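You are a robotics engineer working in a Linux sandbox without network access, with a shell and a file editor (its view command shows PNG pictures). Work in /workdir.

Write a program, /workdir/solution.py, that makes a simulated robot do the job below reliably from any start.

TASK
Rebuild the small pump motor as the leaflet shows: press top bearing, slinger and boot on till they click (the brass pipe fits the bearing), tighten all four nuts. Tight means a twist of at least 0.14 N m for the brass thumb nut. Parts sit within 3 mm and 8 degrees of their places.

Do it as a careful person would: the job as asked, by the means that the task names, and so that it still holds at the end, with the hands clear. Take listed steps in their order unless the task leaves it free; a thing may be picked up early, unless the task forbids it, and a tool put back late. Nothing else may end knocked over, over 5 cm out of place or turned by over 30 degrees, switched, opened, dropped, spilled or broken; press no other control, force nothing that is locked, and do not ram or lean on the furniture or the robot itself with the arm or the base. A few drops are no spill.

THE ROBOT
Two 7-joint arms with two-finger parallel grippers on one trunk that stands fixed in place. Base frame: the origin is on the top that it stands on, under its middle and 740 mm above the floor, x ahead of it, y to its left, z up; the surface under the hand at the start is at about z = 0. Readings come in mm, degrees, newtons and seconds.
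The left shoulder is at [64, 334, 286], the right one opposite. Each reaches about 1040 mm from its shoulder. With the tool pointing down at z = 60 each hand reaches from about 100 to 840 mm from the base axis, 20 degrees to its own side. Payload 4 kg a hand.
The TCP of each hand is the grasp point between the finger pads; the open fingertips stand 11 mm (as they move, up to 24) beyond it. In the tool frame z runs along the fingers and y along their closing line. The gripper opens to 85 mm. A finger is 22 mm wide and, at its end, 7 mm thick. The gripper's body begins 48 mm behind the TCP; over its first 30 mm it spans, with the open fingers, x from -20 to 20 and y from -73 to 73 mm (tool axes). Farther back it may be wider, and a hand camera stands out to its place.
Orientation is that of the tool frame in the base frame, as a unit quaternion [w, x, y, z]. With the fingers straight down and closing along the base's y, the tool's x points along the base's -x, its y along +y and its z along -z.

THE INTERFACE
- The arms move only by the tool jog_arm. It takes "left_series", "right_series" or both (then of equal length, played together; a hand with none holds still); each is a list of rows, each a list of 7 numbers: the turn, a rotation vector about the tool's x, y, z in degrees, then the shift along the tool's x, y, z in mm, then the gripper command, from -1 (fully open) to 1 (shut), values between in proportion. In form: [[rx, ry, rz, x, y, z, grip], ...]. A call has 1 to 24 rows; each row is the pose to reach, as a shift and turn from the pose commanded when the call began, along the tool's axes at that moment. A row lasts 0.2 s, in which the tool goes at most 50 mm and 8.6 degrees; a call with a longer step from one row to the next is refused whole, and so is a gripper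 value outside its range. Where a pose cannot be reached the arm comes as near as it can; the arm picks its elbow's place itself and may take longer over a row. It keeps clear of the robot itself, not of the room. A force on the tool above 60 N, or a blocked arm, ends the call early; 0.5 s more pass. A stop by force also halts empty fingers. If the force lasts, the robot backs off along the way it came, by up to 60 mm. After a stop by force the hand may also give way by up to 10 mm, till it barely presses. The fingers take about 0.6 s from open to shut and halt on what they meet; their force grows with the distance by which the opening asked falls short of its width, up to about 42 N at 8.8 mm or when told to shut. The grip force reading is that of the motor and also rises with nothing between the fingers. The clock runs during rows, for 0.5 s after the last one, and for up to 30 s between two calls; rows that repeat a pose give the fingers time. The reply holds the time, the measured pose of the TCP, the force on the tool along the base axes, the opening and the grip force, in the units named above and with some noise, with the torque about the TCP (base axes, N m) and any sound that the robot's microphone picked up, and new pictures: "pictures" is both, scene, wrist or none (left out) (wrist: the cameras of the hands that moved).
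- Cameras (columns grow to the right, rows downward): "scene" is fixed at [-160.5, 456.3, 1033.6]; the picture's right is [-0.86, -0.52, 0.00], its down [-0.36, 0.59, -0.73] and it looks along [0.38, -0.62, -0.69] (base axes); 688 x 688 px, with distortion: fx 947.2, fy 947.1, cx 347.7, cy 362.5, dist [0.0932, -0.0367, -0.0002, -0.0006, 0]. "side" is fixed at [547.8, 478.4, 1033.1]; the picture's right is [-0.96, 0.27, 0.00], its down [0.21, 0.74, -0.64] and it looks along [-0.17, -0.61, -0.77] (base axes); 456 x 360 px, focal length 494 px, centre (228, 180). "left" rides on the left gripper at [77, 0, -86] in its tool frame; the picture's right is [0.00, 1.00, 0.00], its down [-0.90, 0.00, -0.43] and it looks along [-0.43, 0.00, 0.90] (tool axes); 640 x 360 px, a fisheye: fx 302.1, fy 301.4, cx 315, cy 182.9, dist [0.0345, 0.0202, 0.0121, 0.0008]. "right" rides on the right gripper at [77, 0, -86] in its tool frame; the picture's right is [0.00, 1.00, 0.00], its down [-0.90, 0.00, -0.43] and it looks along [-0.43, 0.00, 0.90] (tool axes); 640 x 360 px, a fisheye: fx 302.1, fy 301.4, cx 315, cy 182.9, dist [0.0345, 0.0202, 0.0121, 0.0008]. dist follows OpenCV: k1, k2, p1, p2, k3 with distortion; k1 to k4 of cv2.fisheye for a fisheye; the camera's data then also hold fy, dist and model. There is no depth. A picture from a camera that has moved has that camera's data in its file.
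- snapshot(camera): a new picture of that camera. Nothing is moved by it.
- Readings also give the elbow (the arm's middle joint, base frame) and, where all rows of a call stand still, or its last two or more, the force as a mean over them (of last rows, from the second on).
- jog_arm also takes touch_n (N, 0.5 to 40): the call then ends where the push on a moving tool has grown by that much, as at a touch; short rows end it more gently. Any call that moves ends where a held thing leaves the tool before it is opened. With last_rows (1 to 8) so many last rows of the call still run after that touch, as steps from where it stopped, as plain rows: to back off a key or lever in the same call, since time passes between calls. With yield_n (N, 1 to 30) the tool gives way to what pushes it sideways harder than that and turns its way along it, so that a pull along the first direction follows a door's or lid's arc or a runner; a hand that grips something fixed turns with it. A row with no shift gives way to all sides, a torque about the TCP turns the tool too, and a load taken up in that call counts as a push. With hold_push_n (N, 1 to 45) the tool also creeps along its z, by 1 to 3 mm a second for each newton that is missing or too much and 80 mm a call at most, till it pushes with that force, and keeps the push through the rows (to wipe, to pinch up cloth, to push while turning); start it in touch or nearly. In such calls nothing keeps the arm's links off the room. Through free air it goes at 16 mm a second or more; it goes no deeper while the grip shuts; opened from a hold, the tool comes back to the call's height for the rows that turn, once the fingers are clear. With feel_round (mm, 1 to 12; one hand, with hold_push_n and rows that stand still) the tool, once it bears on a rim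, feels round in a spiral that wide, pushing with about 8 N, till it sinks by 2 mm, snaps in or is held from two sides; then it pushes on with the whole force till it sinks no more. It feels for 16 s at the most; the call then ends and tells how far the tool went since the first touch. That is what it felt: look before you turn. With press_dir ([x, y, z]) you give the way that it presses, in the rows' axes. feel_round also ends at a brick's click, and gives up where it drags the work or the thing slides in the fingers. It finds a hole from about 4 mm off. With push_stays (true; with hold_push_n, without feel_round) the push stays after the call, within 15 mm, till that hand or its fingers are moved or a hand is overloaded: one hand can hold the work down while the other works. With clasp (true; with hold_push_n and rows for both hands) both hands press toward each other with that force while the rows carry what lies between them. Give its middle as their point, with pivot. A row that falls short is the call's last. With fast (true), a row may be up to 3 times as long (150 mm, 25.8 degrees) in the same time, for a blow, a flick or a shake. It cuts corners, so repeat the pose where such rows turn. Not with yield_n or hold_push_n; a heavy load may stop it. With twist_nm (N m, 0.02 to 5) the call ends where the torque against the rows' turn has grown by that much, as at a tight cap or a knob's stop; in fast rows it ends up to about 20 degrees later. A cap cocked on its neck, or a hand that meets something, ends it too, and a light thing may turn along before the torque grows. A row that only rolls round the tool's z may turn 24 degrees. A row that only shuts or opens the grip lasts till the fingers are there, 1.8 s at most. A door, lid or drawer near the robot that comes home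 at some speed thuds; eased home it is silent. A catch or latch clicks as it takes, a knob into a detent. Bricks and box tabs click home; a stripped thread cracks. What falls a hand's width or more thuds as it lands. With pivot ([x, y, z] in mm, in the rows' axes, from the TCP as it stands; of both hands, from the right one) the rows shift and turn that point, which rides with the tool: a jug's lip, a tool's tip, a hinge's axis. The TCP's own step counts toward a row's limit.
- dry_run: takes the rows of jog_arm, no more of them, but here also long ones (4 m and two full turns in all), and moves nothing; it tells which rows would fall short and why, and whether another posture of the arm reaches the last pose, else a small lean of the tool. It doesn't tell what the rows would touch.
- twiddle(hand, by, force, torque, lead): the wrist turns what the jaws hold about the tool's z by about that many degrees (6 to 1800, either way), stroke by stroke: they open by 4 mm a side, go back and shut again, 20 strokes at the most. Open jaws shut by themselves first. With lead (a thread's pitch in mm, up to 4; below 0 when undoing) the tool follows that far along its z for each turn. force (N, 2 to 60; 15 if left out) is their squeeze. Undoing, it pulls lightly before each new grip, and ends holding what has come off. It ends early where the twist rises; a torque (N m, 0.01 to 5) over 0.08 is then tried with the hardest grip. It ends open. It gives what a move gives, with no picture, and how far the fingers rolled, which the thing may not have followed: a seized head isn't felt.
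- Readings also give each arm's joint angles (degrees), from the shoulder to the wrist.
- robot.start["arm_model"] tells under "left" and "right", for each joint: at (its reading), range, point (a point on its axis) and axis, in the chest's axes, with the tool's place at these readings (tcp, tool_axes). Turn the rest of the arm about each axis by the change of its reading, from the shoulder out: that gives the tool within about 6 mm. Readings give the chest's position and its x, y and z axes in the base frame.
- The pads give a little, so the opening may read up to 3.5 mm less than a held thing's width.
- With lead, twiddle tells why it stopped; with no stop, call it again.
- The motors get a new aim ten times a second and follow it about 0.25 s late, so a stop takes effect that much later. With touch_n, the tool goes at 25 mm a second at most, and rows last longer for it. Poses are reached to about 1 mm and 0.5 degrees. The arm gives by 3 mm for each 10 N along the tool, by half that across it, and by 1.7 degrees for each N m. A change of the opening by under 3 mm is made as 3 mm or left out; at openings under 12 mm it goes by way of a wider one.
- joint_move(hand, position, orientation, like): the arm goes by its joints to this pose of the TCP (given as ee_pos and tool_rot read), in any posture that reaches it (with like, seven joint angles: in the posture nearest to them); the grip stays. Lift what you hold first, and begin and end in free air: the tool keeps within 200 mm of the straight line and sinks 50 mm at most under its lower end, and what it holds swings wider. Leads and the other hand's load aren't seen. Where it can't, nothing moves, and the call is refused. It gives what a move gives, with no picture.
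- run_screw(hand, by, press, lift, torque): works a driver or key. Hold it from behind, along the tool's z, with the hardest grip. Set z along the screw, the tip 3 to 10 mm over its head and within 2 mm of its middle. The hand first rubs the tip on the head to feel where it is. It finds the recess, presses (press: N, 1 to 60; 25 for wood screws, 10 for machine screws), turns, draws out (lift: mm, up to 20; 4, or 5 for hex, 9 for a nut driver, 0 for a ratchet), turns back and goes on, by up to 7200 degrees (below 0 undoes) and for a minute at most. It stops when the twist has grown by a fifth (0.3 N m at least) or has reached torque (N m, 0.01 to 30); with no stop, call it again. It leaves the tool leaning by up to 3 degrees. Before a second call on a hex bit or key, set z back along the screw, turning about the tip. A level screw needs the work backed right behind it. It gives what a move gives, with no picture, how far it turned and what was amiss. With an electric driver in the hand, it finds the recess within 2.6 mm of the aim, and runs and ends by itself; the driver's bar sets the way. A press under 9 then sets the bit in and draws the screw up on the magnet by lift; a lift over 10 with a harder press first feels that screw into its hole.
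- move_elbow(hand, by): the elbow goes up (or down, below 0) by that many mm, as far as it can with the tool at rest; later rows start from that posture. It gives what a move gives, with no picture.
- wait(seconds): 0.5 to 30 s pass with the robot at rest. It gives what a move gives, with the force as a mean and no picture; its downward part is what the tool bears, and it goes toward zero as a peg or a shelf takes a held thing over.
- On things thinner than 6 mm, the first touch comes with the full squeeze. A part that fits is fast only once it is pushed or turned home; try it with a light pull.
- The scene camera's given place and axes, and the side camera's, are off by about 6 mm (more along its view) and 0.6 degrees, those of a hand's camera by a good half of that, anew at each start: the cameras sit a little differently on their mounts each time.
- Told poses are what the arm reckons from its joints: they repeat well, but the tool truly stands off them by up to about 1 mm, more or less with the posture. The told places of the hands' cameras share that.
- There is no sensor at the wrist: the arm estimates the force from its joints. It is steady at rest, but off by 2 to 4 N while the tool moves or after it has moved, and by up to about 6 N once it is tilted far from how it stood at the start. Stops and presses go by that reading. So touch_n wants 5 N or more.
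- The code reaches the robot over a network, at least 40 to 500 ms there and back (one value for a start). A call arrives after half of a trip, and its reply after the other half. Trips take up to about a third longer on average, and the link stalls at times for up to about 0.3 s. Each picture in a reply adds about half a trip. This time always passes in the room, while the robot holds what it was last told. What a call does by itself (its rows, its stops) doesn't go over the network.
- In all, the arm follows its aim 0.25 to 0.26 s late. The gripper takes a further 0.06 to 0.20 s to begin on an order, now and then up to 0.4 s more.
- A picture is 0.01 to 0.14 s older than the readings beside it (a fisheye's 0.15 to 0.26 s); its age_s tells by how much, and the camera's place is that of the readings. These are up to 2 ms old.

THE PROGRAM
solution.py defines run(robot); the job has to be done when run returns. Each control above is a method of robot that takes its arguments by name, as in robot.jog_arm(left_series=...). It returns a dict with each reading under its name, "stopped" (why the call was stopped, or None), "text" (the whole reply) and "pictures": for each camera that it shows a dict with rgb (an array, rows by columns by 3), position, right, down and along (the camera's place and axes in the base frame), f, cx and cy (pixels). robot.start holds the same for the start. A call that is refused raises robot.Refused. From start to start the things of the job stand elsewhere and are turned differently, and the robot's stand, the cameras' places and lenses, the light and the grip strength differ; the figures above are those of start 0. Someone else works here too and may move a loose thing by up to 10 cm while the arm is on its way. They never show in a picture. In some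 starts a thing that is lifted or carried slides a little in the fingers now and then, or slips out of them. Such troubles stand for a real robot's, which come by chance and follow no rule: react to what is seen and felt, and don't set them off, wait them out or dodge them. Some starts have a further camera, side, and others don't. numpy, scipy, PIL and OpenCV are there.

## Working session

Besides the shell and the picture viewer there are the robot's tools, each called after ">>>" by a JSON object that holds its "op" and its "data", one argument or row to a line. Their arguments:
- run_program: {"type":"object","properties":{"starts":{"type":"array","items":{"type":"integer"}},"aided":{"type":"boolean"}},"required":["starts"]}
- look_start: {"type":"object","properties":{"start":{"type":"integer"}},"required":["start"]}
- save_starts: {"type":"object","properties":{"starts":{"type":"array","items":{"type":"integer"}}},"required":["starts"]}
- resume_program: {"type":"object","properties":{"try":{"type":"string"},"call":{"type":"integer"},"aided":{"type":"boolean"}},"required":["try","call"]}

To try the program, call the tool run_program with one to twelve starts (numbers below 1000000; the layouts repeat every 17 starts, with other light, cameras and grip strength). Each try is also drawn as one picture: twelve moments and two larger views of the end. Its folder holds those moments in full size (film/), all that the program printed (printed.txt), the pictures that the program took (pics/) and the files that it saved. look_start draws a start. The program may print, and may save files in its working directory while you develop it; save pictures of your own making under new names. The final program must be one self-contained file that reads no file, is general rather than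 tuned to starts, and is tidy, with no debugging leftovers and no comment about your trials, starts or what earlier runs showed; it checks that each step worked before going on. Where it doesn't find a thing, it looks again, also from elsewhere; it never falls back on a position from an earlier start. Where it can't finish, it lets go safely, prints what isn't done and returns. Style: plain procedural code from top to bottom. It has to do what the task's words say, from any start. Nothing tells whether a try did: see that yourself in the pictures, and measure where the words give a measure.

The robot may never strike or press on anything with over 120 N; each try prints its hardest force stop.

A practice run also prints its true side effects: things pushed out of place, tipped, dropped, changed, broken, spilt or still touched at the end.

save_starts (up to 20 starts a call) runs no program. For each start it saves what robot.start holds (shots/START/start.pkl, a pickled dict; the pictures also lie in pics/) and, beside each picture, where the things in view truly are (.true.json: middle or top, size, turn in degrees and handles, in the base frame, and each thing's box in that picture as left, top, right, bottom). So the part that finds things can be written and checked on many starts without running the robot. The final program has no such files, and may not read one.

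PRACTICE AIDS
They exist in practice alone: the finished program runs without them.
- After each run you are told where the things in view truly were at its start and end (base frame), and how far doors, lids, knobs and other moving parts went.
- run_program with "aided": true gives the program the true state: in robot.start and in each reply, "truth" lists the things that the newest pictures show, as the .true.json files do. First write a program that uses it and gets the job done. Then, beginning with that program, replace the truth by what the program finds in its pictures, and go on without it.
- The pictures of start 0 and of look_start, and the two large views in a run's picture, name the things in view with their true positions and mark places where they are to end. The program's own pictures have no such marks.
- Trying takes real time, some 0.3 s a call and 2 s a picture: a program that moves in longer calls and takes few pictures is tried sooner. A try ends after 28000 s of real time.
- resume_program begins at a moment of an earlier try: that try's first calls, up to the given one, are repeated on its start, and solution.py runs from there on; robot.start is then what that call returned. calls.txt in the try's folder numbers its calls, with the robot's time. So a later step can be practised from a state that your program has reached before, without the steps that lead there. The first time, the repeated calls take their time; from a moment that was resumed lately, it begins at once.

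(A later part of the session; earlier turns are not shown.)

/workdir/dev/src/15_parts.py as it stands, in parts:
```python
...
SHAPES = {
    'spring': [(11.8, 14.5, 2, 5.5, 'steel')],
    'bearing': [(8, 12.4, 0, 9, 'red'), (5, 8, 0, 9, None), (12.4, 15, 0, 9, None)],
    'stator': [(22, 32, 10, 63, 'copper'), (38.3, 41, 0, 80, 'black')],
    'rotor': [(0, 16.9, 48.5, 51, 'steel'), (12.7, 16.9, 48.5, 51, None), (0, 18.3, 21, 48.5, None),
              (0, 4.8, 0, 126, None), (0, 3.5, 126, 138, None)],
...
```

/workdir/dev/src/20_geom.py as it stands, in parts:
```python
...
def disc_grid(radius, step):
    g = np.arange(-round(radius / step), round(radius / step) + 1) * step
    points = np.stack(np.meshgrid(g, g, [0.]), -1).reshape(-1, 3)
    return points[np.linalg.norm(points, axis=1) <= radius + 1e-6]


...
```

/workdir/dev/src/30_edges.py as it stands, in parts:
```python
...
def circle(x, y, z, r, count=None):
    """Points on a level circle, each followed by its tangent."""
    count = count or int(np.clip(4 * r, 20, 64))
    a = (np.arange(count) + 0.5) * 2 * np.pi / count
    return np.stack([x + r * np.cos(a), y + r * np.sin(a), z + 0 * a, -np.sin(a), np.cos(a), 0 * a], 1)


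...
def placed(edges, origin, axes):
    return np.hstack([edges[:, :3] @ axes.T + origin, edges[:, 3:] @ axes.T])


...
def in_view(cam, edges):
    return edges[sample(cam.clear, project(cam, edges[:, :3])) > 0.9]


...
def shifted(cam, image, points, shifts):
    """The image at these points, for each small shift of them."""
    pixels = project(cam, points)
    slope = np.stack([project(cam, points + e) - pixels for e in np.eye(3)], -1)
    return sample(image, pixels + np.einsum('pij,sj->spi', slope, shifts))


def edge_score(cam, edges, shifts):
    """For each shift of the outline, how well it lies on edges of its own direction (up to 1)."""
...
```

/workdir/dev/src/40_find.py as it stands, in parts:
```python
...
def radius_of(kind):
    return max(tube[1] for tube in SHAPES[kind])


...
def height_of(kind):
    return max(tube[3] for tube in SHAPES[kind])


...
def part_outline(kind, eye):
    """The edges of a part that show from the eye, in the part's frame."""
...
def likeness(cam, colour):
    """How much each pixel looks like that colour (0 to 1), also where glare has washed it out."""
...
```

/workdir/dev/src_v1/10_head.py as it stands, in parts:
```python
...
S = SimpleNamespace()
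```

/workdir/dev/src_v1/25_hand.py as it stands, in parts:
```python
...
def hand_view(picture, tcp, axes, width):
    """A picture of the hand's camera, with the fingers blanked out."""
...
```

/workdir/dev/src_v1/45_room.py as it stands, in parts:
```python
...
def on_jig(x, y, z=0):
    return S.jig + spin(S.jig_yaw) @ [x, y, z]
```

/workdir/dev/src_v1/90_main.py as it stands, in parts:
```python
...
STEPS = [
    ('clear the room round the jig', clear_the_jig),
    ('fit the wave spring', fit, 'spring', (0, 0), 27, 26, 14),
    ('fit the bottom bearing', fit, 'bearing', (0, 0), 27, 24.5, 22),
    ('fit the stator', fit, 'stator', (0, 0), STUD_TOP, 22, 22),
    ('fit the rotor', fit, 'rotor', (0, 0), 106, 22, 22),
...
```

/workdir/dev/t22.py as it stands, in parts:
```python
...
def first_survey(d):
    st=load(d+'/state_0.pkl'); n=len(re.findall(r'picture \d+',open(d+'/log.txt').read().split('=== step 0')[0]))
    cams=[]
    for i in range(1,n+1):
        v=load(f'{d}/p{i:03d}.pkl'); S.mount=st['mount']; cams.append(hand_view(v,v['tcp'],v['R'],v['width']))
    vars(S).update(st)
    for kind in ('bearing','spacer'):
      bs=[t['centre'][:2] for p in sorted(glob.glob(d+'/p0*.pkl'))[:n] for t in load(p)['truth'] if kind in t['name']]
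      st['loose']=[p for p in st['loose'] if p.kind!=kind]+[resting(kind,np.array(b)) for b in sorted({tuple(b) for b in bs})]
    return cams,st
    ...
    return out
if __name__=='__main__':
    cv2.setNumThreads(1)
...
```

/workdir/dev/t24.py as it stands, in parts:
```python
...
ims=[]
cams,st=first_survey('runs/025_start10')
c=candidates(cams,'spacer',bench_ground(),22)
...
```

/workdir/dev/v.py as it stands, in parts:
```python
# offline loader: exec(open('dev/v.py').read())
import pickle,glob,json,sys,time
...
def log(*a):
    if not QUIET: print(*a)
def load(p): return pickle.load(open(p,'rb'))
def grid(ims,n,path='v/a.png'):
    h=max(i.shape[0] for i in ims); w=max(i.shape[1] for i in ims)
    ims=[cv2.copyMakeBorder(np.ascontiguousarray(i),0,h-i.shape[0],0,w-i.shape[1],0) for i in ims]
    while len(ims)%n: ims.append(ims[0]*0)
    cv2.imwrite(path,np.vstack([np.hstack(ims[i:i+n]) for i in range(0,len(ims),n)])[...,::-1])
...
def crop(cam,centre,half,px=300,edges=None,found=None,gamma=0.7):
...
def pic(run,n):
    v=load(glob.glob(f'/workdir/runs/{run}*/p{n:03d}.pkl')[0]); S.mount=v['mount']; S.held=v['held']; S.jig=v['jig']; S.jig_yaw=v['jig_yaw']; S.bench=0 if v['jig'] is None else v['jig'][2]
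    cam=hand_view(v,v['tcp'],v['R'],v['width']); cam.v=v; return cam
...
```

```bash
cd /workdir; cat > dev/t25.py <<'E'
exec(open('dev/v.py').read())
import re,os
from multiprocessing import Pool
QUIET=True
def seat_of(i):
    s=STEPS[i]
    return (s[2],s[3] if s[3] is not None else (0,0),s[6]) if s[1] is fit else None
def new(cam,kind,xy,seat):
    out=[]
    for z in seat+np.arange(-8,26,2):
        foot=on_jig(*xy,z); sh=disc_grid(1.5,0.5)
        edges=part_outline(kind,cam.eye-foot)
        edges=in_view(cam,placed(edges[edges[:,2]>height_of(kind)-(5 if kind=='fan' else 25)],foot,np.eye(3)))
        e=edge_score(cam,edges,sh)
        inner,outer,_,top,colour=[t for t in SHAPES[kind] if t[4]][-1 if kind=='fan' else 0]
        pts=in_view(cam,np.vstack([circle(*foot[:2],foot[2]+top,inner+s*(outer-inner),24)[:,:3] for s in (.3,.7)]))
        c=shifted(cam,likeness(cam,colour),pts,sh).mean(1) if len(pts) else 0*e
        out.append((e.max(),c[e.argmax()]))
    return np.array(out)
def one(d):
    L=open(d+'/log.txt').read().splitlines(); out=[]
    for j,l in enumerate(L):
        m=re.search(r'inspect (\w+) (\S+)',l)
        if not m: continue
        n,step=map(int,re.search(r'picture (\d+) (\d+)',L[j-1]).groups())
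        if step==20 or float(m.group(2))<0.27 and d.endswith('025_start10'): continue
        cam=pic(d[5:]+'/',n) if 0 else None
        v=load(f'{d}/p{n:03d}.pkl'); S.mount=v['mount']; S.jig=v['jig']; S.jig_yaw=v['jig_yaw']; S.bench=S.jig[2]; cam=hand_view(v,v['tcp'],v['R'],v['width'])
        nxt=[i for i in range(step+1,len(STEPS)) if seat_of(i)][:1]
        for i,pos in [(step,1)]+[(k,0) for k in nxt]+[(step+4,0)]*(12<=step<16):
            kind,xy,seat=seat_of(i); r=new(cam,kind,xy,seat); k=3+r[3:6,0].argmax()
            im=crop(cam,on_jig(*xy,seat+height_of(kind)),max(20,radius_of(kind)*1.2),150).copy(); cv2.putText(im,'%s %d'%(d[7:].replace('start',''),n),(2,12),0,.45,(255,255,0)); cv2.putText(im,'%.2f %.2f %.2f'%(*r[k],r[:,0].max()),(2,145),0,.45,(255,255,0))
            out.append((kind+str(i)*(kind=='bearing'),pos,*r[k],r[:,0].max(),im))
    return out
if __name__=='__main__':
    R=sum(Pool(2).map(one,sorted(glob.glob('runs/02[45]_start*'))),[]); ims=[]
    for k in sorted({r[0] for r in R}):
        T=sorted([r for r in R if r[0]==k and r[1]],key=lambda r:r[2]*r[3]); F=sorted([r for r in R if r[0]==k and not r[1]],key=lambda r:-r[2]*r[3])
        print('%10s pos'%k,len(T),[np.round(t[2:5],2).tolist() for t in T[:3]],'minratio %.2f'%min(t[2]/t[4] for t in T),'neg',[np.round(t[2:5],2).tolist() for t in F[:3]])
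        ims+=([r[5] for r in T]+[T[0][5]*0]*4)[:4]+([r[5] for r in F]+[T[0][5]*0]*4)[:4]
    grid(ims,8)
E
OMP_NUM_THREADS=1 python3 dev/t25.py
```

```text
  bearing2 pos 14 [[0.85, 0.92, 0.85], [0.85, 0.92, 0.85], [0.81, 0.99, 0.81]] minratio 1.00 neg [[0.46, 0.23, 0.46], [0.43, 0.23, 0.45], [0.42, 0.22, 0.44]]
  bearing7 pos 13 [[0.6, 0.77, 0.6], [0.61, 0.77, 0.61], [0.6, 0.8, 0.6]] minratio 1.00 neg [[0.12, 0.13, 0.12], [0.13, 0.11, 0.13], [0.12, 0.11, 0.12]]
      bell pos 13 [[0.4, 0.71, 0.4], [0.4, 0.72, 0.4], [0.42, 0.7, 0.42]] minratio 1.00 neg [[0.15, 0.24, 0.17], [0.14, 0.25, 0.19], [0.15, 0.22, 0.18]]
      boot pos 3 [[0.76, 0.96, 0.76], [0.75, 0.99, 0.75], [0.76, 0.98, 0.76]] minratio 1.00 neg [[0.13, 0.16, 0.19], [0.12, 0.18, 0.21], [0.12, 0.15, 0.21]]
 capacitor pos 4 [[0.71, 0.68, 0.71], [0.71, 0.79, 0.72], [0.66, 0.87, 0.67]] minratio 0.99 neg [[0.04, 0.14, 0.09], [0.01, 0.14, 0.13], [0.0, 0.19, 0.1]]
       fan pos 14 [[0.43, 0.49, 0.43], [0.43, 0.55, 0.43], [0.43, 0.61, 0.43]] minratio 1.00 neg [[0.09, 0.38, 0.1], [0.04, 0.41, 0.07], [0.1, 0.13, 0.15]]
       nut pos 16 [[0.59, 0.59, 0.59], [0.5, 0.73, 0.51], [0.63, 0.7, 0.63]] minratio 1.00 neg [[0.35, 0.18, 0.36], [0.38, 0.14, 0.38], [0.39, 0.12, 0.39]]
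     rotor pos 14 [[0.67, 0.65, 0.67], [0.73, 0.6, 0.73], [0.7, 0.65, 0.7]] minratio 1.00 neg [[0.06, 0.14, 0.07], [0.2, 0.03, 0.26], [0.08, 0.08, 0.08]]
    sleeve pos 14 [[0.44, 0.66, 0.44], [0.43, 0.69, 0.44], [0.43, 0.73, 0.43]] minratio 0.98 neg [[0.29, 0.35, 0.35], [0.3, 0.32, 0.35], [0.28, 0.35, 0.3]]
   slinger pos 4 [[0.41, 0.67, 0.41], [0.43, 0.66, 0.43], [0.47, 0.66, 0.47]] minratio 1.00 neg [[0.23, 0.05, 0.23], [0.1, 0.05, 0.2], [0.06, 0.04, 0.12]]
    spacer pos 51 [[0.49, 0.65, 0.5], [0.4, 0.84, 0.4], [0.49, 0.69, 0.49]] minratio 0.97 neg [[0.42, 0.54, 0.47], [0.4, 0.41, 0.47], [0.34, 0.47, 0.34]]
    spring pos 6 [[0.37, 0.64, 0.47], [0.46, 0.69, 0.49], [0.49, 0.81, 0.54]] minratio 0.78 neg []
    stator pos 14 [[0.5, 0.43, 0.5], [0.54, 0.41, 0.54], [0.54, 0.45, 0.54]] minratio 1.00 neg [[0.06, 0.08, 0.09], [0.06, 0.08, 0.12], [0.05, 0.05, 0.1]]
```

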